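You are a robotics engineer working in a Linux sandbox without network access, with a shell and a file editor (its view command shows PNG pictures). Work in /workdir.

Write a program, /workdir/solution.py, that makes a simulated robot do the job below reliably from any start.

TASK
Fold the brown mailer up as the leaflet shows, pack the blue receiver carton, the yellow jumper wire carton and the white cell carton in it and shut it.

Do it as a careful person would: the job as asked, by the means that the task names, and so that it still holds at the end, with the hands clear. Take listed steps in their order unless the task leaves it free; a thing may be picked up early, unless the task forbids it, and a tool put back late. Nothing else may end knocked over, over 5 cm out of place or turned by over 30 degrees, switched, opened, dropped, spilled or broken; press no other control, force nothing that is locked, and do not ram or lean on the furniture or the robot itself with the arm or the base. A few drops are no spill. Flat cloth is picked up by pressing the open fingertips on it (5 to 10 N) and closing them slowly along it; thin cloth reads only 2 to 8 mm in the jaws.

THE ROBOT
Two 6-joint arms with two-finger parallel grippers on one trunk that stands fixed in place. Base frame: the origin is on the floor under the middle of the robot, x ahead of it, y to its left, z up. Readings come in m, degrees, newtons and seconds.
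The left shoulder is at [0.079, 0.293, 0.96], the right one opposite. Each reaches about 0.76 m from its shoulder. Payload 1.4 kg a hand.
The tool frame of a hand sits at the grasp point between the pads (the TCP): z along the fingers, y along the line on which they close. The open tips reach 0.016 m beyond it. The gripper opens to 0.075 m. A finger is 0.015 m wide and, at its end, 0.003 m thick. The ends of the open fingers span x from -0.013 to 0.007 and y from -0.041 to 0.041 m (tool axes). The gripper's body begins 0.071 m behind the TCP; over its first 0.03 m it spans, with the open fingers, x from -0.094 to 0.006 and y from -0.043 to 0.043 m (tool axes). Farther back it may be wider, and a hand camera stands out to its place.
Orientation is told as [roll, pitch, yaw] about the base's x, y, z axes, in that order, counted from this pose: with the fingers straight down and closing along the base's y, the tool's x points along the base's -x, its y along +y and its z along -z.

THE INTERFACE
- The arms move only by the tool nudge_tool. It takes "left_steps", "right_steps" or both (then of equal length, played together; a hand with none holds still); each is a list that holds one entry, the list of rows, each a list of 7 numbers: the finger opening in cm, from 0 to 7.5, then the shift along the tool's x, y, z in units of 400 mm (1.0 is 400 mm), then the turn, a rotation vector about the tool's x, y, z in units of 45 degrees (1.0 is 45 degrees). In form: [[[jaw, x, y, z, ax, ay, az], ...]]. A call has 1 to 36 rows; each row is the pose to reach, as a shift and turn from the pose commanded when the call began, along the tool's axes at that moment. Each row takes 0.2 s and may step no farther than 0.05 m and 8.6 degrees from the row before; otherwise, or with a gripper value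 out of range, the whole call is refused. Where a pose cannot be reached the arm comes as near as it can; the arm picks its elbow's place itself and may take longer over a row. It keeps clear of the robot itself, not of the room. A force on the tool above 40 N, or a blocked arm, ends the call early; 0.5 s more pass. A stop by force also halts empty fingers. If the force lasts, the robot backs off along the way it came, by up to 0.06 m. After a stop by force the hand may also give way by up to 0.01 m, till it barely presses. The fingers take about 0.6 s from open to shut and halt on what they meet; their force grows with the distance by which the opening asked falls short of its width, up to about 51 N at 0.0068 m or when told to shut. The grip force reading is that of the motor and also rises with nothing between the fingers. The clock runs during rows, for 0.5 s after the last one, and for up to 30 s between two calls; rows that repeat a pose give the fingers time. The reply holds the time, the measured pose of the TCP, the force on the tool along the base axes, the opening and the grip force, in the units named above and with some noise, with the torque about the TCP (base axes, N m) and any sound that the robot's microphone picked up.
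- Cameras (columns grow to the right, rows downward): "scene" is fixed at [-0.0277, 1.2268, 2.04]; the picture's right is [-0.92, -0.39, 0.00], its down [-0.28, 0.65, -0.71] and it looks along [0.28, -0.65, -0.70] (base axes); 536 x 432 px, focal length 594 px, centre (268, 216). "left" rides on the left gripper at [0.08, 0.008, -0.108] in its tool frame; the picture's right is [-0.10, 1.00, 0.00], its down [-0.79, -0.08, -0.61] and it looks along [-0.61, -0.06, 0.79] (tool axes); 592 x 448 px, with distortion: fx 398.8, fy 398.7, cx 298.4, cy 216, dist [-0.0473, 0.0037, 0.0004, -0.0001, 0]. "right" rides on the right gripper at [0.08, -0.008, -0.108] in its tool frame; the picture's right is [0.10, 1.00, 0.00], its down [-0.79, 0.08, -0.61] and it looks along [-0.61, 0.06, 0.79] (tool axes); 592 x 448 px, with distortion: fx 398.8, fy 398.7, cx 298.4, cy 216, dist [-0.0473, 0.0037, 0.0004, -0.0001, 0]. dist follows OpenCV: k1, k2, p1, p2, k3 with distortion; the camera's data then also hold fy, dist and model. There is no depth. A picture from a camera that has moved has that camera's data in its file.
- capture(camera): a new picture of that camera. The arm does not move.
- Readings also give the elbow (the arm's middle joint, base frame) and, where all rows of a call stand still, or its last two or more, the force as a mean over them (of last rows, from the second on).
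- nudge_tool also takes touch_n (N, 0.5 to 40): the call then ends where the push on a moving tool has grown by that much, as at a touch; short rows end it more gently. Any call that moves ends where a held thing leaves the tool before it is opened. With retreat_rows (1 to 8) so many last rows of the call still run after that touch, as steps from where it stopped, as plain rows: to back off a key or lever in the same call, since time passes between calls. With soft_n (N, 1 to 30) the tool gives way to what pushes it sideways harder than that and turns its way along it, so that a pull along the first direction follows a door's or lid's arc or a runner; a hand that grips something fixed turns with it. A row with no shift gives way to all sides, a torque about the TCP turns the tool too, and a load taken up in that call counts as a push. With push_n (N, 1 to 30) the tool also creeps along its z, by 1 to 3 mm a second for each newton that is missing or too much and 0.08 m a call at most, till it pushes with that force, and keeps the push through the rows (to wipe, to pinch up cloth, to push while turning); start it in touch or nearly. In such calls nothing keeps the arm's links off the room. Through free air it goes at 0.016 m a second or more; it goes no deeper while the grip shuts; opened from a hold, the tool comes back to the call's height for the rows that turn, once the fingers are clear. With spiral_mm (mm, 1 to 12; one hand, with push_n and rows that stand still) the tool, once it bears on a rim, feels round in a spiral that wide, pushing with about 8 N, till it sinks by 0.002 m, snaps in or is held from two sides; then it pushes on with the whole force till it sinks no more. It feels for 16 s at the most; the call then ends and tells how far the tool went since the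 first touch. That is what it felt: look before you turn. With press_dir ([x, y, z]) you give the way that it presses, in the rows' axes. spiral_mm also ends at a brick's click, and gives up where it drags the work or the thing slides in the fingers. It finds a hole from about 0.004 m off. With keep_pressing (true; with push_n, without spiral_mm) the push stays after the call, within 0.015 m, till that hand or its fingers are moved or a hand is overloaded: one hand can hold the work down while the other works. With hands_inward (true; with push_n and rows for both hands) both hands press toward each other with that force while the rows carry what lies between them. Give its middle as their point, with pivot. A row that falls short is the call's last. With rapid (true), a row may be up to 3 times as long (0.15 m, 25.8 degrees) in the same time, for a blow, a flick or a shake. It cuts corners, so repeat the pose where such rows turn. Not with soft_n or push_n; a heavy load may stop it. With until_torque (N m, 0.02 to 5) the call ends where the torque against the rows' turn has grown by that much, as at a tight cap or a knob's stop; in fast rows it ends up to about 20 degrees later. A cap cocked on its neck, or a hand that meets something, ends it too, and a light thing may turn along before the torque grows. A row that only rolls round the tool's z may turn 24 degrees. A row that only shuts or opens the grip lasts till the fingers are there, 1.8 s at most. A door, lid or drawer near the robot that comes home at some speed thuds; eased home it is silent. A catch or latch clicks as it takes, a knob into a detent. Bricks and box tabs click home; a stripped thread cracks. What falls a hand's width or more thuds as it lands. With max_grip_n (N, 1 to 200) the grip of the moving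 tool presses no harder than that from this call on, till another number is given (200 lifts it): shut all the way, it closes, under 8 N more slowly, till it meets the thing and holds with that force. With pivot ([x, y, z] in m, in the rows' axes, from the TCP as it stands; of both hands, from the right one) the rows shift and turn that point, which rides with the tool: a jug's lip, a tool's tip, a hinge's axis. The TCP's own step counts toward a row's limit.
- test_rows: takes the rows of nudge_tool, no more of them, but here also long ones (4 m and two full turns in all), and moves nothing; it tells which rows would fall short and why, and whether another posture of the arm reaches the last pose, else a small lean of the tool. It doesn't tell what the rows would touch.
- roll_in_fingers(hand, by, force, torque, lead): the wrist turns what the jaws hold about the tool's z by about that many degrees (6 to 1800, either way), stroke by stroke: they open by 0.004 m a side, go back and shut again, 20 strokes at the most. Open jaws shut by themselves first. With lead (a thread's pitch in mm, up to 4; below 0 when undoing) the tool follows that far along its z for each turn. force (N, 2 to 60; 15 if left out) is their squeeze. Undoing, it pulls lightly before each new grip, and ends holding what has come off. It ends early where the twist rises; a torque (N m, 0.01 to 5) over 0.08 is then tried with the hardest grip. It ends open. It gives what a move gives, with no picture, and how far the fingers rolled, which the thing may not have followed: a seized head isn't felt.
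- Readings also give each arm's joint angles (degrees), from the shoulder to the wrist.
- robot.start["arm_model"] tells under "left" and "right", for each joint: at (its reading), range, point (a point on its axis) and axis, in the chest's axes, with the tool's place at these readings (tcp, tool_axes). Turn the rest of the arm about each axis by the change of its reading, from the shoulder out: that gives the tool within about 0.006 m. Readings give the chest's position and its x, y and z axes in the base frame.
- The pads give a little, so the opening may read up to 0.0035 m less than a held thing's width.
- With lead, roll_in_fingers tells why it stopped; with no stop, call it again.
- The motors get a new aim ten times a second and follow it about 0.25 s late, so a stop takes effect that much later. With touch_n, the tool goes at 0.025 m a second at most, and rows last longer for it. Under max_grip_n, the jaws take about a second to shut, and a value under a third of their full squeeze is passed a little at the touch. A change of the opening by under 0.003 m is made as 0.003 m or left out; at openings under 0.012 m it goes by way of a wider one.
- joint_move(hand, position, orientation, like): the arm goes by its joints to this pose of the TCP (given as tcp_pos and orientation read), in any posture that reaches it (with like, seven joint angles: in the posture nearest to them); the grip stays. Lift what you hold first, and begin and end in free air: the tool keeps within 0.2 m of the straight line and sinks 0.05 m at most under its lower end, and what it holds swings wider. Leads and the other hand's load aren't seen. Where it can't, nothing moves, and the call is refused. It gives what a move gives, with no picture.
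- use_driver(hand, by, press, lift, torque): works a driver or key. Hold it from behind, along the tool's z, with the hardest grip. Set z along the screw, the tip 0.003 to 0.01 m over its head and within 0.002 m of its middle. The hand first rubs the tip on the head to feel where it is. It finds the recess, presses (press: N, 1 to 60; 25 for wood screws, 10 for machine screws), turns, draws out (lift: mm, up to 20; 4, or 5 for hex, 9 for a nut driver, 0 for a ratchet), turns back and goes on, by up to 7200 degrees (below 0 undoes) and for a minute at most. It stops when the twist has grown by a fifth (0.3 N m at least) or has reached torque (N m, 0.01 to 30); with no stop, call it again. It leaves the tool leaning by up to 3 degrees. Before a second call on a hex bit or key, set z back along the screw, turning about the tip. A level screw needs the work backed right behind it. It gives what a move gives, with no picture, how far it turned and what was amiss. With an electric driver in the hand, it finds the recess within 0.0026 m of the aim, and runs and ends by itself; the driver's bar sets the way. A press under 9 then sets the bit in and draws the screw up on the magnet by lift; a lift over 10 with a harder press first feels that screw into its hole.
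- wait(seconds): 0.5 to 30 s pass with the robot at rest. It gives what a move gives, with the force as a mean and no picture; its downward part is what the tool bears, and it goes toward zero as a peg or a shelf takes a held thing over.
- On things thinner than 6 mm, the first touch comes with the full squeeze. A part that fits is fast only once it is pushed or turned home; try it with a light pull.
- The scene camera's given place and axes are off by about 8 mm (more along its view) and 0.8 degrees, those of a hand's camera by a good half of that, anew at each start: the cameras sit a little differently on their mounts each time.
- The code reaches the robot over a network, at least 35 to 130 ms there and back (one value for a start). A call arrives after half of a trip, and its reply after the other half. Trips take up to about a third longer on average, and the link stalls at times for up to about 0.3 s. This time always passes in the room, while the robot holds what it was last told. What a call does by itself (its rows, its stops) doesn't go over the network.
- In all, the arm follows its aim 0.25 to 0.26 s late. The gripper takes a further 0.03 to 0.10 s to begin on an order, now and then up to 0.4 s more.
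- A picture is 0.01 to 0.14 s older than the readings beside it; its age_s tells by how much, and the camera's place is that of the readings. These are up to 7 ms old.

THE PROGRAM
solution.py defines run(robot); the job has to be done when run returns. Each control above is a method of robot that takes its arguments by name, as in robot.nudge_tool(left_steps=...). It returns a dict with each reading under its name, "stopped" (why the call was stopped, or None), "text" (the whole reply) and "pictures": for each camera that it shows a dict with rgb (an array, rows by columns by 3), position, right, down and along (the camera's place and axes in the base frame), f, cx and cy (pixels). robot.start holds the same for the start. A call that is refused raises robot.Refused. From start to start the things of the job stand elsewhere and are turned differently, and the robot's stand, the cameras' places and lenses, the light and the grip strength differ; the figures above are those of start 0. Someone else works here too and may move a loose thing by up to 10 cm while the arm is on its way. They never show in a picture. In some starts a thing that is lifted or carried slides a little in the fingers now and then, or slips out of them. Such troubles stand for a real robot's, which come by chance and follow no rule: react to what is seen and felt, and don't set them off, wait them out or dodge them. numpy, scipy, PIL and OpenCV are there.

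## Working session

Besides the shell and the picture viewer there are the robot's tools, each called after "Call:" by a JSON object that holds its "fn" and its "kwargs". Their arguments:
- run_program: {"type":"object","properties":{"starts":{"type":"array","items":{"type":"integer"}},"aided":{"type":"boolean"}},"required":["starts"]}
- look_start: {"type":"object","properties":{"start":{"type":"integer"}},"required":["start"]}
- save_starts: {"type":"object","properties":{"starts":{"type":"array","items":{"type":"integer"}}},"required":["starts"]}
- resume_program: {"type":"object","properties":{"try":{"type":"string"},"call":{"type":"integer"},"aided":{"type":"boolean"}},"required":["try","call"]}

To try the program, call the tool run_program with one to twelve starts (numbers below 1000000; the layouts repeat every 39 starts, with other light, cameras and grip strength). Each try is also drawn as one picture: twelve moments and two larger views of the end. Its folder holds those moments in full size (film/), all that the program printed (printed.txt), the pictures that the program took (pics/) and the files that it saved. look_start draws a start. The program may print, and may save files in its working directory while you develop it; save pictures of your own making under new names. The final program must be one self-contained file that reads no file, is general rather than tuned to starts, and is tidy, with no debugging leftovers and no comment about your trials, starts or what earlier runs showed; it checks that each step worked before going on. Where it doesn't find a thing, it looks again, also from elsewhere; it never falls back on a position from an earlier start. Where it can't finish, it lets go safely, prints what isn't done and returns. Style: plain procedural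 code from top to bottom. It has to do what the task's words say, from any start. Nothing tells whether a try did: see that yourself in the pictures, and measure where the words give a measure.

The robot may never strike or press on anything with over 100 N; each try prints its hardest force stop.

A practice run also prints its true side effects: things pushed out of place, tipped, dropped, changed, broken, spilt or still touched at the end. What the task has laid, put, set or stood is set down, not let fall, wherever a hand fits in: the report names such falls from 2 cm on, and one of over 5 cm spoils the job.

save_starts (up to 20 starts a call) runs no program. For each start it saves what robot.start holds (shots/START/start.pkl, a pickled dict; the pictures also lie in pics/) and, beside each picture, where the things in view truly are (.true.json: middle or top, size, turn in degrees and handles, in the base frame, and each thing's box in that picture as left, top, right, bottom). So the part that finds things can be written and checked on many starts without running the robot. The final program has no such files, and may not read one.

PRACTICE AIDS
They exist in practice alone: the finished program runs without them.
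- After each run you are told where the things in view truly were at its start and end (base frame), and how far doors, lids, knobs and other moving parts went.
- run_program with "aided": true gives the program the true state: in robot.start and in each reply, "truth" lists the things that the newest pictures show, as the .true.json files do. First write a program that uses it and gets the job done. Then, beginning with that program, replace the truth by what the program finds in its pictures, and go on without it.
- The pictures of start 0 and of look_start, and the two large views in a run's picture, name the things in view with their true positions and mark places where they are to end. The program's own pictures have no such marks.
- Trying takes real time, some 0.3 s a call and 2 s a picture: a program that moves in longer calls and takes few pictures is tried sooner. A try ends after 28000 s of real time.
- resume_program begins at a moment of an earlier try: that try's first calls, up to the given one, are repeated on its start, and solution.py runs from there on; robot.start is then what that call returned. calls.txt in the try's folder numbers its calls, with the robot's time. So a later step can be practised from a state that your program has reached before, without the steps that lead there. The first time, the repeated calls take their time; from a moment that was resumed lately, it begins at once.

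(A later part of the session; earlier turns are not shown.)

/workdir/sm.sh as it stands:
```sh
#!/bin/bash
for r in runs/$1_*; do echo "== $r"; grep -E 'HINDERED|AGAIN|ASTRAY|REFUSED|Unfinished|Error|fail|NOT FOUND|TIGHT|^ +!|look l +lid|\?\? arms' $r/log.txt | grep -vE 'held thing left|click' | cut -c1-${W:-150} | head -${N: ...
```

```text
truly, parts that move: brown mailer right inner wall turns from 90 (shut) to 0 (open) degrees: 0 at the start, 0 to 110.1 on the way, 98.7 at the end; brown mailer right wall top turns from 90 (shut) to 0 (open) degrees: 0 at the start, -0.1 to 99 on the way, 80.6 at the end; brown mailer right outer wall turns from 90 (shut) to 0 (open) degrees: -0 at the start, -0 to 90.4 on the way, 89.6 at the end; brown mailer right front ear turns from 90 (shut) to 0 (open) degrees: -0 at the start, -7.4 to 149.3 on the way, 89.5 at the end; brown mailer front wall turns from 90 (shut) to 0 (open) degrees: 0 at the start, 0 to 138.5 on the way, 89.4 at the end; brown mailer right back ear turns from 90 (shut) to 0 (open) degrees: 0 at the start, -29 to 163.7 on the way, 89.8 at the end; brown mailer left front ear turns from 90 (shut) to 0 (open) degrees: -0 at the start, -7.4 to 150.3 on the way, 89.5 at the end; brown mailer right lid wing turns from 90 (shut) to 0 (open) degrees: 0 at the start, -1.1 to 156 on the way, 93.2 at the end

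start 457: the program ran to its end; ended at 1730 s after 798 calls; force stops 0; side effects: none; picture: runs/141_start457/film.png
truly, at the start (base frame, m): brown mailer middle [0.477, 0.227, 0.741], turned 14.0 degrees; blue receiver carton middle [0.289, -0.175, 0.748], turned -139.0 degrees; brown mailer inside top [0.476, 0.231, 0.743], turned 14.0 degrees; yellow jumper wire carton middle [0.594, -0.069, 0.748], turned -173.0 degrees; white cell carton middle [0.529, -0.056, 0.749], turned -164.0 degrees; brown mailer left wall top middle [0.324, 0.189, 0.741], turned to 0.0 degrees (shut 90.0, open 0.0); brown mailer left outer wall middle [0.358, 0.197, 0.741], turned to -0.0 degrees (shut 90.0, open 0.0); brown mailer left inner wall middle [0.291, 0.181, 0.741], turned to 0.0 degrees (shut 90.0, open 0.0); brown mailer left back ear middle [0.349, 0.282, 0.741], turned to 0.0 degrees (shut 90.0, open 0.0); brown mailer left front ear middle [0.389, 0.118, 0.741], turned to -0.0 degrees (shut 90.0, open 0.0); brown mailer back wall middle [0.457, 0.31, 0.741], turned to -0.0 degrees (shut 90.0, open 0.0); brown mailer left lid wing middle [0.337, 0.367, 0.741], turned to 0.0 degrees (shut 90.0, open 0.0); brown mailer front wall middle [0.498, 0.144, 0.741], turned to 0.0 degrees (shut 90.0, open 0.0); brown mailer lid middle [0.436, 0.391, 0.741], turned to -0.0 degrees (shut 90.0, open 0.0); brown mailer right back ear middle [0.565, 0.335, 0.741], turned to 0.0 degrees (shut 90.0, open 0.0); brown mailer right outer wall middle [0.596, 0.256, 0.741], turned to -0.0 degrees (shut 90.0, open 0.0)
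truly, at the end (base frame, m): brown mailer middle [0.44, 0.152, 0.741], turned -88.0 degrees; brown mailer left wall top middle [0.436, 0.239, 0.804], turned to 91.9 degrees (shut 90.0, open 0.0); brown mailer left outer wall middle [0.436, 0.243, 0.773], turned to 89.6 degrees (shut 90.0, open 0.0); brown mailer left lid wing middle [0.438, 0.231, 0.779], turned to 90.0 degrees (shut 90.0, open 0.0); brown mailer left inner wall middle [0.436, 0.236, 0.773], turned to 87.4 degrees (shut 90.0, open 0.0); brown mailer front wall middle [0.385, 0.15, 0.773], turned to 89.4 degrees (shut 90.0, open 0.0); brown mailer tuck flap middle [0.388, 0.15, 0.772], turned to 88.2 degrees (shut 90.0, open 0.0); brown mailer lid middle [0.44, 0.152, 0.802], turned to 91.4 degrees (shut 90.0, open 0.0); brown mailer back wall middle [0.493, 0.154, 0.773], turned to 91.0 degrees (shut 90.0, open 0.0); brown mailer right wall top middle [0.443, 0.064, 0.805], turned to 80.0 degrees (shut 90.0, open 0.0); brown mailer right inner wall middle [0.443, 0.068, 0.775], turned to 99.3 degrees (shut 90.0, open 0.0); brown mailer right outer wall middle [0.443, 0.061, 0.773], turned to 89.6 degrees (shut 90.0, open 0.0); top left desk drawer middle [0.001, -0.406, 0.618], slid to 0.0 (shut 0.0, open 0.33)
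truly, parts that move: brown mailer left wall top turns from 90 (shut) to 0 (open) degrees: 0 at the start, 0 to 99.2 on the way, 91.9 at the end; brown mailer left outer wall turns from 90 (shut) to 0 (open) degrees: -0 at the start, -0 to 90.4 on the way, 89.6 at the end; brown mailer left inner wall turns from 90 (shut) to 0 (open) degrees: 0 at the start, 0 to 106.6 on the way, 87.4 at the end; brown mailer left back ear turns from 90 (shut) to 0 (open) degrees: 0 at the start, -28.3 to 148.3 on the way, 89.5 at the end; brown mailer left front ear turns from 90 (shut) to 0 (open) degrees: -0 at the start, -7.2 to 150.6 on the way, 89.5 at the end; brown mailer back wall turns from 90 (shut) to 0 (open) degrees: -0 at the start, -0.1 to 147.2 on the way, 91 at the end; brown mailer left lid wing turns from 90 (shut) to 0 (open) degrees: 0 at the start, -0.3 to 150.8 on the way, 90 at the end; brown mailer front wall turns from 90 (shut) to 0 (open) degrees: 0 at the start, 0 to 138.4 on the way, 89.4 at the end

start 459: the program ran to its end; ended at 1642 s after 751 calls; force stops 0; side effects: none; picture: runs/141_start459/film.png
truly, at the start (base frame, m): brown mailer middle [0.408, 0.075, 0.741], turned 24.0 degrees; blue receiver carton middle [0.527, -0.198, 0.748], turned 123.0 degrees; brown mailer inside top [0.406, 0.079, 0.743], turned 24.0 degrees; yellow jumper wire carton middle [0.37, -0.195, 0.748], turned 71.0 degrees; white cell carton middle [0.524, -0.108, 0.749], turned -141.0 degrees; brown mailer left back ear middle [0.272, 0.107, 0.741], turned to 0.0 degrees (shut 90.0, open 0.0); brown mailer left outer wall middle [0.296, 0.026, 0.741], turned to -0.0 degrees (shut 90.0, open 0.0); brown mailer back wall middle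 [0.374, 0.154, 0.741], turned to -0.0 degrees (shut 90.0, open 0.0); brown mailer left wall top middle [0.264, 0.012, 0.741], turned to -0.0 degrees (shut 90.0, open 0.0); brown mailer left inner wall middle [0.233, -0.002, 0.741], turned to 0.0 degrees (shut 90.0, open 0.0); brown mailer left lid wing middle [0.246, 0.189, 0.741], turned to 0.0 degrees (shut 90.0, open 0.0); brown mailer left front ear middle [0.34, -0.047, 0.741], turned to -0.0 degrees (shut 90.0, open 0.0); brown mailer lid middle [0.34, 0.23, 0.741], turned to -0.0 degrees (shut 90.0, open 0.0); brown mailer front wall middle [0.442, -0.003, 0.741], turned to 0.0 degrees (shut 90.0, open 0.0); brown mailer right back ear middle [0.476, 0.197, 0.741], turned to 0.0 degrees (shut 90.0, open 0.0); brown mailer right outer wall middle [0.52, 0.124, 0.741], turned to -0.0 degrees (shut 90.0, open 0.0)
truly, at the end (base frame, m): brown mailer middle [0.435, 0.151, 0.741], turned -86.0 degrees; brown mailer left wall top middle [0.429, 0.239, 0.805], turned to 90.1 degrees (shut 90.0, open 0.0); brown mailer left outer wall middle [0.429, 0.242, 0.773], turned to 89.6 degrees (shut 90.0, open 0.0); brown mailer left lid wing middle [0.431, 0.229, 0.779], turned to 94.1 degrees (shut 90.0, open 0.0); brown mailer front wall middle [0.381, 0.148, 0.773], turned to 89.4 degrees (shut 90.0, open 0.0); brown mailer tuck flap middle [0.384, 0.148, 0.772], turned to 88.2 degrees (shut 90.0, open 0.0); brown mailer lid middle [0.435, 0.151, 0.802], turned to 91.4 degrees (shut 90.0, open 0.0); brown mailer back wall middle [0.488, 0.155, 0.773], turned to 91.0 degrees (shut 90.0, open 0.0); brown mailer right wall top middle [0.441, 0.064, 0.805], turned to 80.8 degrees (shut 90.0, open 0.0); brown mailer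 right inner wall middle [0.441, 0.068, 0.775], turned to 98.5 degrees (shut 90.0, open 0.0); brown mailer right outer wall middle [0.441, 0.061, 0.773], turned to 89.6 degrees (shut 90.0, open 0.0); orange t-shirt middle [0.485, 0.65, 0.742], its own corners (two of the hem, then the upper outer ends) [[0.242, 0.8, 0.742], [0.265, 0.468, 0.742], [0.617, 0.406, 0.743], [0.582, 0.91, 0.743]], the middle of its top edge [0.687, 0.664, 0.742], 100% lying open; steel parts dish middle [0.08, -0.72, 0.781], turned 180.0 degrees; nut middle [0.1, -0.738, 0.778], turned -170.0 degrees
truly, parts that move: brown mailer left back ear turns from 90 (shut) to 0 (open) degrees: 0 at the start, -37.3 to 150 on the way, 89.5 at the end; brown mailer left outer wall turns from 90 (shut) to 0 (open) degrees: -0 at the start, -0 to 90.4 on the way, 89.6 at the end; brown mailer back wall turns from 90 (shut) to 0 (open) degrees: -0 at the start, -0 to 149.1 on the way, 91 at the end; brown mailer left wall top turns from 90 (shut) to 0 (open) degrees: -0 at the start, -0 to 99.5 on the way, 90.1 at the end; brown mailer left inner wall turns from 90 (shut) to 0 (open) degrees: 0 at the start, 0 to 105.3 on the way, 89.2 at the end; brown mailer left lid wing turns from 90 (shut) to 0 (open) degrees: 0 at the start, -1.4 to 157.8 on the way, 94.1 at the end; brown mailer left front ear turns from 90 (shut) to 0 (open) degrees: -0 at the start, -5.5 to 151.9 on the way, 89.5 at the end; brown mailer lid turns from 90 (shut) to 0 (open) degrees: -0 at the start, -5.1 to 91.5 on the way, 91.4 at the end

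start 461: the program ran to its end; ended at 1752 s after 795 calls; force stops 0; side effects: none; picture: runs/141_start461/film.png
truly, at the start (base frame, m): brown mailer middle [0.347, 0.192, 0.741], turned -117.0 degrees; blue receiver carton middle [0.376, -0.145, 0.748], turned 114.0 degrees; brown mailer inside top [0.35, 0.19, 0.743], turned -117.0 degrees; yellow jumper wire carton middle [0.53, -0.135, 0.748], turned 46.0 degrees; white cell carton middle [0.593, -0.053, 0.749], turned 124.0 degrees; brown mailer right inner wall middle [0.26, 0.021, 0.741], turned to 0.0 degrees (shut 90.0, open 0.0); brown mailer right wall top middle [0.276, 0.051, 0.741], turned to 0.0 degrees (shut 90.0, open 0.0); brown mailer front wall middle [0.271, 0.23, 0.741], turned to 0.0 degrees (shut 90.0, open 0.0); brown mailer right front ear middle [0.221, 0.13, 0.741], turned to -0.0 degrees (shut 90.0, open 0.0); brown mailer right outer wall middle [0.291, 0.082, 0.741], turned to -0.0 degrees (shut 90.0, open 0.0); brown mailer right back ear middle [0.371, 0.054, 0.741], turned to 0.0 degrees (shut 90.0, open 0.0); brown mailer back wall middle [0.423, 0.153, 0.741], turned to -0.0 degrees (shut 90.0, open 0.0); brown mailer left front ear middle [0.322, 0.329, 0.741], turned to -0.0 degrees (shut 90.0, open 0.0); brown mailer left outer wall middle [0.402, 0.301, 0.741], turned to -0.0 degrees (shut 90.0, open 0.0); brown mailer right lid wing middle [0.452, 0.023, 0.741], turned to 0.0 degrees (shut 90.0, open 0.0); brown mailer left back ear middle [0.472, 0.253, 0.741], turned to 0.0 degrees (shut 90.0, open 0.0)
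truly, at the end (base frame, m): brown mailer middle [0.437, 0.151, 0.741], turned -88.0 degrees; brown mailer left wall top middle [0.434, 0.239, 0.805], turned to 83.5 degrees (shut 90.0, open 0.0); brown mailer left outer wall middle [0.434, 0.242, 0.773], turned to 89.6 degrees (shut 90.0, open 0.0); brown mailer left lid wing middle [0.435, 0.231, 0.779], turned to 89.1 degrees (shut 90.0, open 0.0); brown mailer left inner wall middle [0.434, 0.235, 0.774], turned to 95.8 degrees (shut 90.0, open 0.0); brown mailer front wall middle [0.382, 0.149, 0.773], turned to 89.4 degrees (shut 90.0, open 0.0); brown mailer tuck flap middle [0.385, 0.149, 0.772], turned to 88.1 degrees (shut 90.0, open 0.0); brown mailer lid middle [0.437, 0.151, 0.802], turned to 91.5 degrees (shut 90.0, open 0.0); brown mailer back wall middle [0.49, 0.153, 0.773], turned to 91.0 degrees (shut 90.0, open 0.0); brown mailer right wall top middle [0.439, 0.063, 0.805], turned to 81.2 degrees (shut 90.0, open 0.0); brown mailer right inner wall middle [0.439, 0.067, 0.775], turned to 98.1 degrees (shut 90.0, open 0.0); brown mailer right outer wall middle [0.44, 0.06, 0.773], turned to 89.6 degrees (shut 90.0, open 0.0)
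truly, parts that move: brown mailer right inner wall turns from 90 (shut) to 0 (open) degrees: 0 at the start, -0.1 to 109.8 on the way, 98.1 at the end; brown mailer right wall top turns from 90 (shut) to 0 (open) degrees: 0 at the start, 0 to 97.9 on the way, 81.2 at the end; brown mailer front wall turns from 90 (shut) to 0 (open) degrees: 0 at the start, 0 to 138.7 on the way, 89.4 at the end; brown mailer right front ear turns from 90 (shut) to 0 (open) degrees: -0 at the start, -7.8 to 149.1 on the way, 89.5 at the end; brown mailer right outer wall turns from 90 (shut) to 0 (open) degrees: -0 at the start, -0 to 90.4 on the way, 89.6 at the end; brown mailer right back ear turns from 90 (shut) to 0 (open) degrees: 0 at the start, -27.9 to 159.1 on the way, 89.8 at the end; brown mailer back wall turns from 90 (shut) to 0 (open) degrees: -0 at the start, -0 to 146.9 on the way, 91 at the end; brown mailer left front ear turns from 90 (shut) to 0 (open) degrees: -0 at the start, -7.8 to 151.4 on the way, 89.5 at the end
```

```bash
cd /workdir; N=10 W=170 ./sm.sh 141; sed -n '/CK packed/,$p' runs/141_start448/log.txt | cut -c1-230
```

```text
== runs/141_start448
look l  lid=0/-1 tuck=57/57 err [ 1.6 -1.8] -0.4 moved [3. 2.]
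AGAIN shut_lid
  ! 830 stopped in row 3 (left hand): the arm was blocked (hand on something outside); the commanded pose is now the measured one stopped in row 3 (left hand): the arm wa
HINDERED shut_lid stopped in row 3 (left hand): the arm was blocked (hand on something outside); the commanded pose is now the measured one
look l  lid=2/0 tuck=79/83 err [ 2.  -2.3] -0.4 moved [4. 1.]
AGAIN shut_lid
look l  lid=0/-1 tuck=67/67 err [ 1.7 -1.8] -0.6 moved [ 7. -2.]
AGAIN shut_lid
look l  lid=-0/-1 tuck=69/68 err [ 1.2 -1.7] -0.4 moved [ 3. -2.]
AGAIN shut_lid
blue [ 1. 45.] -177 0.751 0 |yellow [ -2. -51.] 1 0.751 0|white [ 3. -6.] 2 0.752 0 es|CK tuck 760
== runs/141_start449
look l  lid=96/92 tuck=82/88 err [ 1.6 -1.5] -0.1 moved [0. 0.]
white [ 4. 50.] -2 0.752 0 e|blue [ -5. -47.] 1 0.751 0 e|yellow [1. 2.] -179 0.751 0 |CK parked 999
== runs/141_start450
AGAIN fold_back_ear
look l  lid=96/91 tuck=97/88 err [ 3.3 -3. ] 0.1 moved [-3.  1.]
blue [ 0. 51.] 2 0.751 0 est|yellow [  2. -42.] -179 0.75|white [1. 2.] 2 0.752 0 est |CK parked 861
== runs/141_start451
AGAIN lift_side
look l  lid=97/91 tuck=82/88 err [ 2.3 -1. ] 0.5 moved [-4.  4.]
blue [ 1. 50.] -178 0.751 0 |yellow [ -3. -45.] -180 0.75|white [3. 0.] -179 0.752 0 e|CK parked 801
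== runs/141_start452
look l  lid=97/91 tuck=105/88 err [ 1.5 -1.3] 0.1 moved [-7.  3.]
blue [-1. 44.] -177 0.751 0 |yellow [  2. -49.] -178 0.75|white [ 0. -5.] 3 0.752 0 es|CK parked 830
== runs/141_start453
AGAIN raise_back_wall
look l  lid=95/91 tuck=97/88 err [ 2.6 -2.1] -0.2 moved [-4.  3.]
blue [-1. 46.] 2 0.751 0 est|yellow [  3. -47.] 2 0.751 0|white [ 4. -2.] 1 0.752 0 es|CK parked 820
== runs/141_start454
look l  lid=97/91 tuck=82/88 err [ 1.3 -0.9] 0.7 moved [-4.  2.]
blue [-1. 49.] 5 0.751 0 est|yellow [  2. -50.] 1 0.751 0|white [ 6. -3.] 1 0.752 0 es|CK parked 846
== runs/141_start455
look l  lid=92/91 tuck=85/88 err [ 2.4 -3.1] -0.1 moved [-31. -37.]
blue [ 1. 43.] 1 0.751 0 est|yellow [  1. -50.] 177 0.751|white [ 2. -5.] -180 0.752 0|CK parked 866
== runs/141_start456
TIGHT way right 4 0.012
look l  lid=96/91 tuck=82/88 err [ 1.9 -4.3] 0.1 moved [-3. -1.]
blue [-3. 52.] -176 0.751 0 |yellow [  3. -44.] -179 0.75|white [4. 1.] -179 0.752 0 e|CK parked 811
== runs/141_start457
look l  lid=96/91 tuck=98/88 err [ 3.4 -2.7] 0.0 moved [ 1. -1.]
blue [-4. 50.] 4 0.751 0 est|yellow [  4. -49.] -176 0.75|white [-1. -3.] -179 0.752 0|CK parked 798
== runs/141_start459
look l  lid=96/91 tuck=108/88 err [ 1.7 -2. ] 0.1 moved [-6.  2.]
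blue [ 5. 51.] -179 0.751 0 |yellow [ -5. -48.] 174 0.751|white [7. 0.] 0 0.752 0 est |CK parked 751
== runs/141_start461
look l  lid=96/92 tuck=83/88 err [ 1.4 -2.5] 0.0 moved [-0. -1.]
blue [ 0. 53.] -179 0.751 0 |yellow [  3. -44.] 0 0.751 0|white [ 5. -1.] -179 0.752 0|CK parked 795
CK packed 638
  fit 0.97
look l   err [ 0.6 -3.8] -1.0 moved [ 2. -3.]
  fit 0.96
look r   err [-0.4  1.9] -0.1 moved [-5.  6.]
    r at [ 32.6 -42.3 120. ] goal [ 33.  -42.1 120. ] dq [ 0.2  1.3 -1.6 -2.1  1.6  1.1] F [-5.4, -5.0, 3.1]
flap fw=89 lbe=90 liw=91 low=90 lwt=88 ld=-4 rbe=90 riw=98 rlwg=150 row=90 rwt=81 | [0.434, 0.152, 0.741] -90.0 t0
  fit 0.96
look r  wing+=90/91 lid=-1/-2 err [1.2 0.9] -0.3 moved [ 2. -0.]
  fit 0.96
look l   err [ 3.4 -2.1] -0.8 moved [ 2. -3.]
  fit 0.96
look l   err [ 2.1 -2.1] -0.8 moved [-2. -1.]
    l at [ 31.9  42.4 116.4] goal [ 33.   42.1 120. ] dq [ 0.5  0.7  0.4 -2.6  1.4  1.2] F [-0.1, 1.7, 3.2]
flap fw=89 lbe=90 liw=91 llwg=154 low=90 lwt=88 ld=-4 rbe=90 riw=98 row=90 rwt=81 | [0.434, 0.149, 0.741] -90.0 t0
  fit 0.96
look l  wing-=90/92 lid=-1/-1 err [ 2.1 -3.7] -1.1 moved [ 1. -1.]
CK wings 727
  fit 0.96
look l   err [ 1.9 -3.4] -1.3 moved [-0.  0.]
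hold l at [-39.8  91.7  65.8] goal [-35.  93.  66.] dq [ 0.2  5.   3.1 -0.9  7.1 -1.4] F [0.8, 1.8, 21.8]
  fit 0.98
look r   err [ 2.4 -0.8] -0.5 moved [0. 3.]
tuck pinched 0.0021
    r at [ 24.8 -45.3 169. ] goal [ 28.9 -48.  167. ] dq [ 0.1  1.4 -1.2 -2.4  1.9 -1.8] F [-4.3, -4.9, 3.8]
tuck bw=89 fw=89 lbe=90 liw=91 llwg=92 low=90 lwt=88 ld=4 riw=98 rlwg=91 rwt=81 tf=91 | [0.437, 0.15, 0.742] -88.0 t0
  fit 0.99
look r  tuck=47/47 lid=3/2 err [0.6 0.3] -0.2 moved [1. 1.]
CK tuck 760
hold r at [ -82.9 -139.7   -0.1] goal [-35. -93.  66.] dq [ 0.1  1.4  0.9  0.8  1.  -1. ] F [0.7, -1.3, 3.0]
  fit 0.98
look l   err [ 1.4 -1.6] -0.3 moved [ 1. -2.]
    l at [-31.    5.4  73.7] goal [-25.1  -4.5  86.4] dq [ 0.4  0.9  0.8 -1.5  1.3 -0.2] F [0.0, 0.6, 4.3]
l63 bw=90 fw=90 liw=91 llwg=92 low=90 lwt=88 riw=98 rlwg=91 row=90 rwt=81 tf=69 | [0.441, 0.152, 0.741] -89.0 t0
    l at [-75.8   9.1  39.8] goal [-45.   -4.5  68.3] dq [-0.3  1.3  0.4 -0.5  1.  -0.5] F [0.0, -0.2, 2.1]
pressed bw=90 fw=90 lbe=90 liw=91 llwg=92 low=90 lwt=88 rbe=90 riw=98 rlwg=91 row=90 rwt=81 tf=68 | [0.441, 0.152, 0.741] -89.0 t0
  fit 0.97
look l  lid=0/-1 tuck=57/57 err [ 1.6 -1.8] -0.4 moved [3. 2.]
AGAIN shut_lid
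hold r at [ -81.  -139.9   -0.3] goal [-35. -93.  66.] dq [ 0.   1.4  0.9  1.3  1.1 -1.1] F [1.6, -1.2, 3.1]
  fit 0.97
look l   err [ 1.7 -2. ] -0.4 moved [ 0. -0.]
    l at [ 36.2  -5.  152. ] goal [-25.1  -4.5  86.4] dq [ 1.2  4.3  3.2 12.2 -3.5  2.1] F [0.3, 4.1, 13.9]
l63 bw=90 fw=90 llwg=92 lwt=88 ld=4 rbe=90 riw=98 rlwg=91 row=90 rwt=81 tf=141 | [0.44, 0.151, 0.745] -89.0 t3
  ! 830 stopped in row 3 (left hand): the arm was blocked (hand on something outside); the commanded pose is now the measured one stopped in row 3 (left hand): the arm was blocked (hand on something outside); the commanded pose is
HINDERED shut_lid stopped in row 3 (left hand): the arm was blocked (hand on something outside); the commanded pose is now the measured one
  fit 0.98
look l  lid=2/0 tuck=79/83 err [ 2.  -2.3] -0.4 moved [4. 1.]
AGAIN shut_lid
hold r at [ -76.  -143.    -0.2] goal [-35. -93.  66.] dq [ 0.2  1.7  0.8  1.7  1.4 -1.1] F [0.3, -0.7, 4.8]
  fit 0.98
look l   err [ 2.1 -2.2] -0.4 moved [-0. -0.]
    l at [-25.3   0.6  81.6] goal [-25.1  -4.5  86.4] dq [ 0.5  1.   0.5 -1.4  1.2 -0.2] F [0.9, 1.4, 2.9]
l63 bw=90 fw=90 liw=91 llwg=92 lwt=88 ld=-1 riw=98 rlwg=91 row=90 rwt=81 tf=83 | [0.449, 0.154, 0.741] -93.0 t0
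    l at [-74.6   7.4  40.2] goal [-45.   -4.5  68.3] dq [-0.3  1.2  0.8 -0.9  1.  -0.5] F [0.6, -1.0, 2.5]
pressed bw=90 fw=90 lbe=90 liw=91 llwg=92 low=90 lwt=88 ld=-2 rbe=90 riw=98 rlwg=91 row=90 rwt=81 tf=83 | [0.452, 0.152, 0.741] -91.0 t0
  fit 0.98
look l  lid=0/-1 tuck=67/67 err [ 1.7 -1.8] -0.6 moved [ 7. -2.]
AGAIN shut_lid
hold r at [ -77.6 -142.3   -0.2] goal [-35. -93.  66.] dq [-0.3  1.6  1.1  1.5  1.5 -1.1] F [0.1, 1.8, 6.0]
  fit 0.98
look l   err [ 1.6 -1.8] -0.5 moved [-0. -0.]
    l at [-25.1   1.2  81.4] goal [-25.1  -4.5  86.4] dq [ 0.5  1.   0.7 -1.8  1.1 -0.4] F [1.2, 0.9, 3.4]
l63 bw=90 fw=90 liw=91 llwg=92 lwt=88 riw=98 rlwg=91 row=90 rwt=81 tf=83 | [0.454, 0.151, 0.741] -92.0 t0
    l at [-75.8   6.8  39.7] goal [-45.   -4.5  68.3] dq [-0.3  1.5  0.4 -0.7  1.1 -0.6] F [-0.8, -1.1, 2.7]
pressed bw=90 fw=90 lbe=90 liw=91 llwg=92 low=90 lwt=88 ld=-2 rbe=90 riw=98 rlwg=91 row=90 rwt=81 tf=83 | [0.457, 0.15, 0.741] -91.0 t0
  fit 0.98
look l  lid=-0/-1 tuck=69/68 err [ 1.2 -1.7] -0.4 moved [ 3. -2.]
AGAIN shut_lid
Traceback (most recent call last):
  File "solution.py", line 2561, in stages
    insist(globals()["stage_"+s]); checkpoint(s)
    ~~~~~~^^^^^^^^^^^^^^^^^^^^^^^
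  File "solution.py", line 2352, in insist
    return stage()
  File "solution.py", line 2344, in <lambda>
    ("shut the lid", lambda: work("left", shut_lid, ("lid", "tuck"), 90)),
                             ~~~~^^^^^^^^^^^^^^^^^^^^^^^^^^^^^^^^^^^^^^^
  File "solution.py", line 1142, in work
    raise Unfinished(f"the mailer's panel '{panels[0]}' doesn't stay folded")
<run_path>.Unfinished: the mailer's panel 'lid' doesn't stay folded

fail fw=90 lbe=90 liw=91 llwg=92 low=90 lwt=88 rbe=90 riw=98 rlwg=91 row=90 rwt=81 tf=68 | [0.455, 0.148, 0.741] -92.0 t0
```

```bash
cd /workdir && sed -n '/CK packed/,$p' runs/141_start455/log.txt | cut -c1-230; echo; sed -n '/CK packed/,$p' runs/141_start453/log.txt | cut -c1-230; grep -n "^def " src/d_fold.py
```

```text
CK packed 705
  fit 0.94
look l   err [ 1.5 -1.5] -0.8 moved [ 2. -1.]
  fit 0.97
look r   err [-0.2  1.7] -0.1 moved [-5.  1.]
    r at [ 34.4 -44.  122.6] goal [ 33.  -42.1 120. ] dq [ 0.3  1.6 -1.8 -2.7  2.1  0.9] F [-5.3, -6.0, 2.6]
flap fw=89 lbe=90 liw=89 low=90 lwt=91 ld=-4 rbe=90 riw=99 rlwg=152 row=90 rwt=81 | [0.434, 0.147, 0.741] -90.0 t0
  fit 0.97
look r  wing+=91/92 lid=-1/-2 err [0.9 2.1] -0.4 moved [ 1. -0.]
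  fit 0.96
look l   err [1.5 0.5] -0.3 moved [ 1. -2.]
  fit 0.94
look l   err [ 1.7 -0.2] -0.4 moved [-1. -1.]
    l at [ 31.7  41.2 117.6] goal [ 33.   42.1 120. ] dq [ 0.3  1.1  0.5 -2.7  1.2  1.1] F [-0.3, 1.9, 4.2]
flap fw=89 lbe=90 liw=89 llwg=151 low=90 lwt=90 ld=-4 rbe=90 riw=98 row=90 rwt=81 | [0.437, 0.148, 0.741] -89.0 t0
  fit 0.95
look l  wing-=90/90 lid=-1/-1 err [ 0.3 -1.8] -1.0 moved [-1. -1.]
CK wings 791
  fit 0.94
look l   err [ 0.5 -1.8] -0.8 moved [0. 0.]
hold l at [-38.9  93.8  65.3] goal [-35.  93.  66.] dq [ 0.2  5.2  3.1 -0.4  8.3 -2.5] F [0.2, 0.5, 21.4]
  fit 0.99
look r   err [ 2.  -0.4] -0.6 moved [2. 1.]
tuck pinched 0.002
    r at [ 23.9 -46.5 168.3] goal [ 28.9 -48.  167. ] dq [ 0.3  1.3 -1.5 -2.1  2.2 -2.1] F [-5.8, -4.1, 4.4]
tuck bw=89 fw=89 lbe=90 liw=89 llwg=90 low=90 lwt=90 ld=4 riw=98 rlwg=92 rwt=81 tf=91 | [0.44, 0.15, 0.742] -87.0 t0
  fit 0.99
look r  tuck=47/46 lid=3/2 err [0.2 0.9] -0.2 moved [1. 2.]
CK tuck 821
hold r at [-40.5 -98.3  58.5] goal [-35. -93.  66.] dq [ 0.2  6.3  3.9  6.2  5.7 -1.1] F [-0.5, -1.2, 20.1]
  fit 0.97
look l   err [ 0.6 -0.6] -0.1 moved [ 1. -2.]
    l at [-23.   -3.4  85.5] goal [-25.1  -4.5  86.4] dq [-0.2  1.9  0.8  0.3  1.5 -0.3] F [-1.0, 0.5, 7.3]
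l63 bw=90 fw=90 llwg=90 lwt=90 ld=64 rbe=90 riw=98 rlwg=92 row=90 rwt=81 tf=117 | [0.44, 0.149, 0.741] -88.0 t0
    l at [-45.1  -0.9  66.1] goal [-45.   -4.5  68.3] dq [-0.2  4.4  3.   0.5  0.6 -0.3] F [0.3, 0.4, 16.9]
pressed fw=89 liw=89 llwg=90 lwt=90 ld=92 rbe=90 riw=98 rlwg=92 row=90 rwt=81 tf=88 | [0.437, 0.15, 0.741] -86.0 t0
  fit 0.94
look l  lid=92/91 tuck=85/88 err [ 2.4 -3.1] -0.1 moved [-31. -37.]
CK shut 864
CK parked 866

CK packed 660
  fit 1.0
look l   err [ 1.8 -2.7] -0.7 moved [ 1. -1.]
  fit 0.98
look r   err [0.8 0.7] -0.1 moved [-0.  4.]
    r at [ 34.8 -42.7 124.5] goal [ 33.  -42.1 120. ] dq [ 0.2  1.6 -1.7 -2.3  1.5  0.9] F [-6.0, -5.2, 3.7]
flap fw=89 lbe=90 liw=95 low=90 lwt=84 ld=-4 rbe=90 riw=99 rlwg=153 row=90 rwt=80 | [0.437, 0.149, 0.742] -90.0 t0
  fit 0.97
look r  wing+=91/93 lid=-1/-2 err [0.1 1.3] 0.1 moved [1. 1.]
  fit 0.99
look l   err [ 2.  -0.7] -0.2 moved [ 2. -2.]
  fit 0.98
look l   err [ 3.5 -1.8] -0.4 moved [ 3. -4.]
    l at [ 32.2  42.6 119.5] goal [ 33.   42.1 120. ] dq [ 0.6  1.2  0.5 -2.8  1.7  1.2] F [-0.1, 1.7, 3.7]
flap fw=89 lbe=90 liw=95 llwg=154 low=90 lwt=84 ld=-4 rbe=90 riw=99 row=90 rwt=80 | [0.437, 0.145, 0.741] -90.0 t0
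  fit 0.98
look l  wing-=93/92 lid=-0/-1 err [ 1.9 -4.7] -0.7 moved [-1. -2.]
CK wings 742
  fit 0.99
look l   err [ 1.3 -2.1] -0.9 moved [-0.  3.]
hold l at [-68.6 107.5  29.1] goal [-35.  93.  66.] dq [ 0.2  1.4  0.2  0.1  1.1 -1.2] F [-0.9, 1.2, 3.0]
  fit 0.98
look r   err [ 1.5 -0.2] -0.5 moved [0. 2.]
tuck pinched 0.0019
    r at [ 27.1 -45.8 171.8] goal [ 28.9 -48.  167. ] dq [ 0.1  1.6 -1.2 -2.2  1.3 -2.2] F [-3.5, -2.5, 4.4]
tuck bw=89 fw=89 lbe=90 liw=95 llwg=92 low=90 lwt=84 ld=9 riw=99 rlwg=92 rwt=80 tf=83 | [0.462, 0.147, 0.743] -89.0 t2
  fit 0.99
look r  tuck=42/42 lid=4/1 err [1.5 1.8] 0.1 moved [26.  1.]
CK tuck 773
hold r at [-38.5 -96.5  62.6] goal [-35. -93.  66.] dq [ 0.2  6.9  4.   6.6  5.5 -1.3] F [0.9, -0.4, 19.5]
  fit 0.99
look l   err [ 3.2 -2.2] 0.0 moved [ 2. -4.]
    l at [-17.9  -3.   90. ] goal [-25.1  -4.5  86.4] dq [ 0.2  2.2  1.7  0.8  1.2 -0.4] F [-0.1, 0.7, 8.9]
l63 bw=91 fw=90 liw=95 llwg=91 lwt=84 ld=52 riw=99 rlwg=92 row=90 rwt=80 tf=130 | [0.464, 0.144, 0.741] -91.0 t0
    l at [-42.4  -0.1  63.8] goal [-45.   -4.5  68.3] dq [-0.3  4.3  2.9  1.2  0.1 -0.3] F [0.6, -0.2, 16.9]
pressed bw=91 fw=89 liw=95 llwg=91 lwt=84 ld=91 riw=99 rlwg=92 row=90 rwt=80 tf=88 | [0.46, 0.147, 0.741] -88.0 t0
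  fit 0.95
look l  lid=95/91 tuck=97/88 err [ 2.6 -2.1] -0.2 moved [-4.  3.]
CK shut 818
CK parked 820
9:def bench_of():
15:def mirror(hand):
19:def hand_at(hand, bench, point, lean=0.0, pitch=0.0, yaw=0.0, touch=(0, 0, 0)):
26:def push(hand, bench, inward=0.0, down=0.0):
30:def backed_off(pose, distance):
34:def room_for(pose, jaw):
45:def travel_round(hand, pose, jaw=None, rest=0):
70:def stand_by(*hands):
78:def withdraw():
91:def recover():
100:def look(hand, *panels):
113:def angle_of(panel):
117:def work(hand, step, panels, least=0, done=None):
136:def on_arc(hinge, radius, angle, ahead=0.0, proud=0.004):
142:def hold_down(hand, bench, point, lean, pitch):
152:def let_go(hand, high=0.08):
158:def get_under_tuck(hand, bench):
174:def swing_way(hand, bench, angle):
179:def swing(hand, stages, force, limit=9.0, within=0.007):
201:def turning_path(blank, count=25):
209:def pressing_pose(hand, blank, spot, height):
215:def pull(step):
220:def spots_for(path, skip):
235:def stroke(path, spots):
253:def turn_blank(failures):
272:def blank_in_place():
276:def wall_stage(hand, bench, angle, ahead, leans):
282:def place_blank():
300:def raise_back_wall(hand):
332:def raise_front_wall(hand):
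```

```bash
cd /workdir && for r in runs/139_* runs/141_*; do echo -n "$(basename $r) "; sed -n '/CK wings/,$p' $r/log.txt | grep -E '^hold|^look' | sed -E 's/goal.*F/F/; s/^look (.) .*err/  \1 err/; s/ moved/ mv/' | tr '\n' ' ' | tr -s ' ' | cut -c1-330; echo; done
```

```text
139_start427  l err [ 0.8 -2.9] 0.1 mv [-1. -1.] hold l at [-35.9 95. 65. ] F [1.7, 0.1, 21.2] r err [ 1.3 -0.2] -0.1 mv [0. 3.] r err [-0.2 1.1] 0.2 mv [1. 2.] hold r at [-40.6 -95.9 59.5] F [0.8, 0.2, 18.7] l err [ 1.7 -0.9] -0.4 mv [ 2. -2.] l err [ 1.3 -1.9] 0.7 mv [-4. 2.] 

139_start428  l err [ 2.1 -2.1] -0.8 mv [ 1. -1.] hold l at [-37.3 95.4 63.8] F [-0.8, -1.3, 19.4] r err [ 3.4 -0.3] -0.4 mv [1. 2.] r err [1.4 0.5] -0.4 mv [2. 2.] hold r at [-40.5 -97.5 60.1] F [-1.4, -1.6, 18.2] l err [ 2.6 -1.1] -0.1 mv [ 2. -2.] l err [ 2. -1.5] -0.3 mv [-4. 2.] 

139_start429  l err [-0. -2.2] -0.8 mv [-0. -0.] hold l at [-37.9 94.6 62.9] F [1.3, 2.2, 20.8] r err [ 0.8 -1.1] -0.5 mv [1. 1.] r err [-0.9 0.3] -0.0 mv [1. 1.] hold r at [ -80.1 -143.2 -0.9] F [0.3, 0.5, 3.1] l err [ 1.1 -0.1] -0.1 mv [ 2. -0.] l err [ 1. -1.3] 0.3 mv [-4. 3.] 

139_start430  l err [ 1.7 -3.8] -0.2 mv [ 1. -1.] hold l at [-38. 93.8 63.2] F [0.3, 2.1, 18.4] r err [1.9 0.4] -0.4 mv [1. 4.] r err [0.4 2.2] 0.0 mv [0. 2.] hold r at [-39.8 -94.8 61.7] F [0.5, -1.8, 21.1] l err [ 3.5 -1.7] 0.2 mv [ 3. -4.] l err [ 2.6 -1.7] 0.3 mv [-5. 3.] 

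139_start431  l err [ 1.5 -4.7] -0.6 mv [ 0. -1.] hold l at [-37.1 92.9 65.1] F [-0.6, 0.7, 19.6] r err [3.6 0.3] -0.5 mv [2. 5.] r err [1.6 1.5] 0.0 mv [1. 1.] hold r at [-39.8 -94.1 62.6] F [-0.4, -1.3, 20.9] l err [ 2.8 -2.4] -0.1 mv [ 1. -4.] l err [ 3.2 -4. ] 0.2 mv [-3. 1.] 

139_start432  l err [ 0.2 -1.7] -0.0 mv [0. 0.] hold l at [-37.6 94. 63.7] F [0.8, -0.4, 18.6] r err [ 1.5 -0.9] -0.6 mv [2. 1.] r err [0.5 0.5] 0.2 mv [0. 1.] hold r at [-39.3 -96.1 61.1] F [0.4, 0.2, 19.0] l err [ 1.5 -0.5] -0.1 mv [ 1. -1.] l err [ 1. -2.1] 0.4 mv [ 1. -1.] 

139_start433  l err [ 0.9 -2. ] -0.2 mv [0. 1.] hold l at [-38.2 93.3 65.3] F [-1.2, 2.4, 21.5] r err [2.7 0.6] -0.3 mv [2. 2.] r err [0.3 1.2] 0.0 mv [1. 1.] hold r at [-38.9 -94.7 62.4] F [-0.8, -3.0, 20.9] l err [ 1. -1.] -0.2 mv [ 1. -2.] l err [-0.2 -1.4] 0.2 mv [-4. 3.] 

139_start434  l err [ 0.9 -2. ] -0.3 mv [ 0. -0.] hold l at [-38.8 93.2 62.6] F [0.8, 1.4, 18.9] r err [3.2 0.5] -0.3 mv [3. 3.] r err [2.2 1.9] 0.1 mv [1. 2.] hold r at [-38.7 -96.8 64.1] F [-1.1, -0.8, 19.9] l err [ 2.5 -0.8] -0.4 mv [-0. -3.] l err [ 1.6 -2.1] 0.2 mv [-1. -0.] 

139_start435  l err [ 0.2 -1.8] -0.4 mv [-0. 1.] hold l at [-36.8 94.1 65.2] F [1.1, 0.4, 20.2] r err [ 1.2 -1. ] -0.5 mv [1. 1.] r err [-0.1 0.4] 0.1 mv [2. 2.] hold r at [ -77.7 -138.2 0.2] F [1.7, 1.9, 4.4] l err [ 1.2 -1.1] 0.1 mv [ 1. -2.] l err [ 0.9 -1.8] 0.2 mv [-4. 2.] 

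139_start436  l err [ 1.6 -2.3] -0.3 mv [-0. 0.] hold l at [-38. 93.2 65.6] F [-0.5, 0.9, 19.4] r err [ 2.4 -0.6] -0.7 mv [1. 2.] r err [2.4 1.5] -0.4 mv [3. 3.] hold r at [-39.5 -94.9 61.3] F [0.7, -0.6, 20.8] l err [ 4.6 -0.8] -0.2 mv [ 2. -2.] l err [ 3.5 -2.3] -0.1 mv [-0. -0.] 

139_start458  l err [ 0.3 -2.6] -0.1 mv [-0. 0.] hold l at [-38.4 94.3 63.8] F [-3.9, 2.4, 21.5] r err [ 2.1 -1.3] -0.5 mv [2. 1.] r err [ 0.2 -0.4] -0.3 mv [ 0. -0.] hold r at [ -74. -139.1 0.1] F [-1.4, -2.2, 6.9] l err [ 1.8 -1.8] -0.1 mv [ 2. -1.] l err [ 3. -3.7] 0.2 mv [-5. -0.] 

139_start460  l err [ 2.6 -0.1] -0.4 mv [1. 1.] hold l at [-39.5 96.7 63. ] F [-1.7, 0.2, 20.7] r err [3.4 0.4] -0.7 mv [1. 0.] r err [1.7 1.4] 0.1 mv [-29. 35.] hold r at [-39.3 -96.4 62.1] F [-2.5, -0.7, 19.6] l err [ 2.7 -0.3] 0.0 mv [ 1. -1.] l err [ 2.4 -0.6] 0.3 mv [1. 1.] 

141_start448  l err [ 1.9 -3.4] -1.3 mv [-0. 0.] hold l at [-39.8 91.7 65.8] F [0.8, 1.8, 21.8] r err [ 2.4 -0.8] -0.5 mv [0. 3.] r err [0.6 0.3] -0.2 mv [1. 1.] hold r at [ -82.9 -139.7 -0.1] F [0.7, -1.3, 3.0] l err [ 1.4 -1.6] -0.3 mv [ 1. -2.] l err [ 1.6 -1.8] -0.4 mv [3. 2.] hold r at [ -81. -139.9 -0.3] F [1.6, -1.2, 3.1] l err [ 1.7 

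141_start449  l err [ 1.2 -1.5] -0.7 mv [ 1. -0.] hold l at [-37.3 95.4 63.3] F [0.5, -0.7, 20.8] r err [0.6 0.4] -0.6 mv [-0. 2.] r err [-0.2 1.5] 0.1 mv [2. 2.] hold r at [-39.5 -94.9 61.5] F [-0.7, -0.7, 19.5] l err [ 1.6 -0.6] -0.2 mv [ 2. -2.] l err [ 1.6 -1.5] -0.1 mv [0. 0.] 

141_start450  l err [ 2. -2.8] -0.4 mv [ 1. -0.] hold l at [-37.5 93.4 68.2] F [-0.5, 3.2, 24.3] r err [2.8 0.7] 0.3 mv [1. 3.] r err [1.2 1.3] 0.3 mv [ 1. -0.] hold r at [-41.4 -94.7 59.5] F [1.6, -0.1, 19.1] l err [ 2.2 -1.4] 0.1 mv [ 1. -3.] l err [ 3.3 -3. ] 0.1 mv [-3. 1.] 

141_start451  l err [ 0.5 -2.6] -0.3 mv [-0. -1.] hold l at [-36.4 92.3 65.8] F [0.6, 1.6, 21.7] r err [-0.4 -1.7] -0.5 mv [-1. 1.] r err [ 0.3 -0.2] 0.2 mv [2. 2.] hold r at [-41.2 -97.1 60.6] F [-1.1, 0.2, 18.8] l err [ 1.1 -2.2] 0.2 mv [ 1. -2.] l err [ 2.3 -1. ] 0.5 mv [-4. 4.] 

141_start452  l err [ 0.7 -1.8] -0.7 mv [0. 0.] hold l at [-38.6 93.8 64.1] F [-0.3, 0.3, 21.7] r err [ 1.8 -0.3] -0.6 mv [1. 2.] r err [-0.4 0.4] -0.0 mv [0. 1.] hold r at [-40. -96.8 60.6] F [-0.6, -2.8, 19.2] l err [ 4.4 -0.7] -0.3 mv [ 5. -1.] l err [ 1.5 -1.3] 0.1 mv [-7. 3.] 

141_start453  l err [ 1.3 -2.1] -0.9 mv [-0. 3.] hold l at [-68.6 107.5 29.1] F [-0.9, 1.2, 3.0] r err [ 1.5 -0.2] -0.5 mv [0. 2.] r err [1.5 1.8] 0.1 mv [26. 1.] hold r at [-38.5 -96.5 62.6] F [0.9, -0.4, 19.5] l err [ 3.2 -2.2] 0.0 mv [ 2. -4.] l err [ 2.6 -2.1] -0.2 mv [-4. 3.] 

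141_start454  l err [ 0.1 -0.4] 0.2 mv [ 0. -1.] hold l at [-39.2 94.1 66.1] F [-0.6, -0.3, 23.2] r err [2. 0.] 0.0 mv [2. 0.] r err [0.5 1.3] 0.4 mv [1. 2.] hold r at [-39.8 -97.6 60.9] F [-0.2, -0.7, 19.4] l err [1.3 0.7] 0.7 mv [ 1. -0.] l err [ 1.3 -0.9] 0.7 mv [-4. 2.] 

141_start455  l err [ 0.5 -1.8] -0.8 mv [0. 0.] hold l at [-38.9 93.8 65.3] F [0.2, 0.5, 21.4] r err [ 2. -0.4] -0.6 mv [2. 1.] r err [0.2 0.9] -0.2 mv [1. 2.] hold r at [-40.5 -98.3 58.5] F [-0.5, -1.2, 20.1] l err [ 0.6 -0.6] -0.1 mv [ 1. -2.] l err [ 2.4 -3.1] -0.1 mv [-31. -37.] 

141_start456  l err [ 0.2 -1.6] -0.2 mv [-1. 3.] hold l at [-38.1 93.3 65.9] F [-1.9, 2.0, 23.0] r err [3.2 0.7] -0.1 mv [3. 2.] r err [0.8 1.6] -0.1 mv [ 1. -0.] hold r at [-38.7 -95.3 62.1] F [-0.4, -2.1, 21.6] l err [ 2. -0.4] -0.5 mv [ 1. -2.] l err [ 1.9 -4.3] 0.1 mv [-3. -1.] 

141_start457  l err [ 2. -4.3] -0.9 mv [ 1. -2.] hold l at [-36.8 93.3 66.9] F [0.4, 2.2, 21.6] r err [4.7 0.7] -0.3 mv [2. 5.] r err [2.1 2.8] -0.0 mv [-0. 2.] hold r at [-39.2 -96.6 62.1] F [0.0, 0.2, 18.6] l err [ 2.7 -0.8] -0.3 mv [ 0. -4.] l err [ 3.4 -2.7] 0.0 mv [ 1. -1.] 

141_start459  l err [ 2.6 -4.4] -0.8 mv [-0. -1.] hold l at [-36.4 94.1 66.6] F [-0.1, 2.0, 20.1] r err [3. 0.4] 0.1 mv [1. 5.] r err [1.8 2.5] -0.3 mv [2. 2.] hold r at [-37. -95.4 61.6] F [1.0, 0.3, 17.9] l err [ 3.9 -1.2] -0.3 mv [ 2. -4.] l err [ 1.7 -2. ] 0.1 mv [-6. 2.] 

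141_start461  l err [ 0.7 -3.6] -0.6 mv [ 0. -1.] hold l at [-38.1 93.2 64.7] F [-0.4, -0.3, 19.2] r err [ 2.2 -1.5] -0.5 mv [1. 2.] r err [ 1. -0.1] -0.2 mv [3. 2.] hold r at [-40.4 -94.2 61. ] F [1.6, -1.2, 18.8] l err [ 1.8 -0.6] -0.1 mv [ 1. -1.] l err [ 1.4 -2.5] 0.0 mv [-0. -1.] 
```

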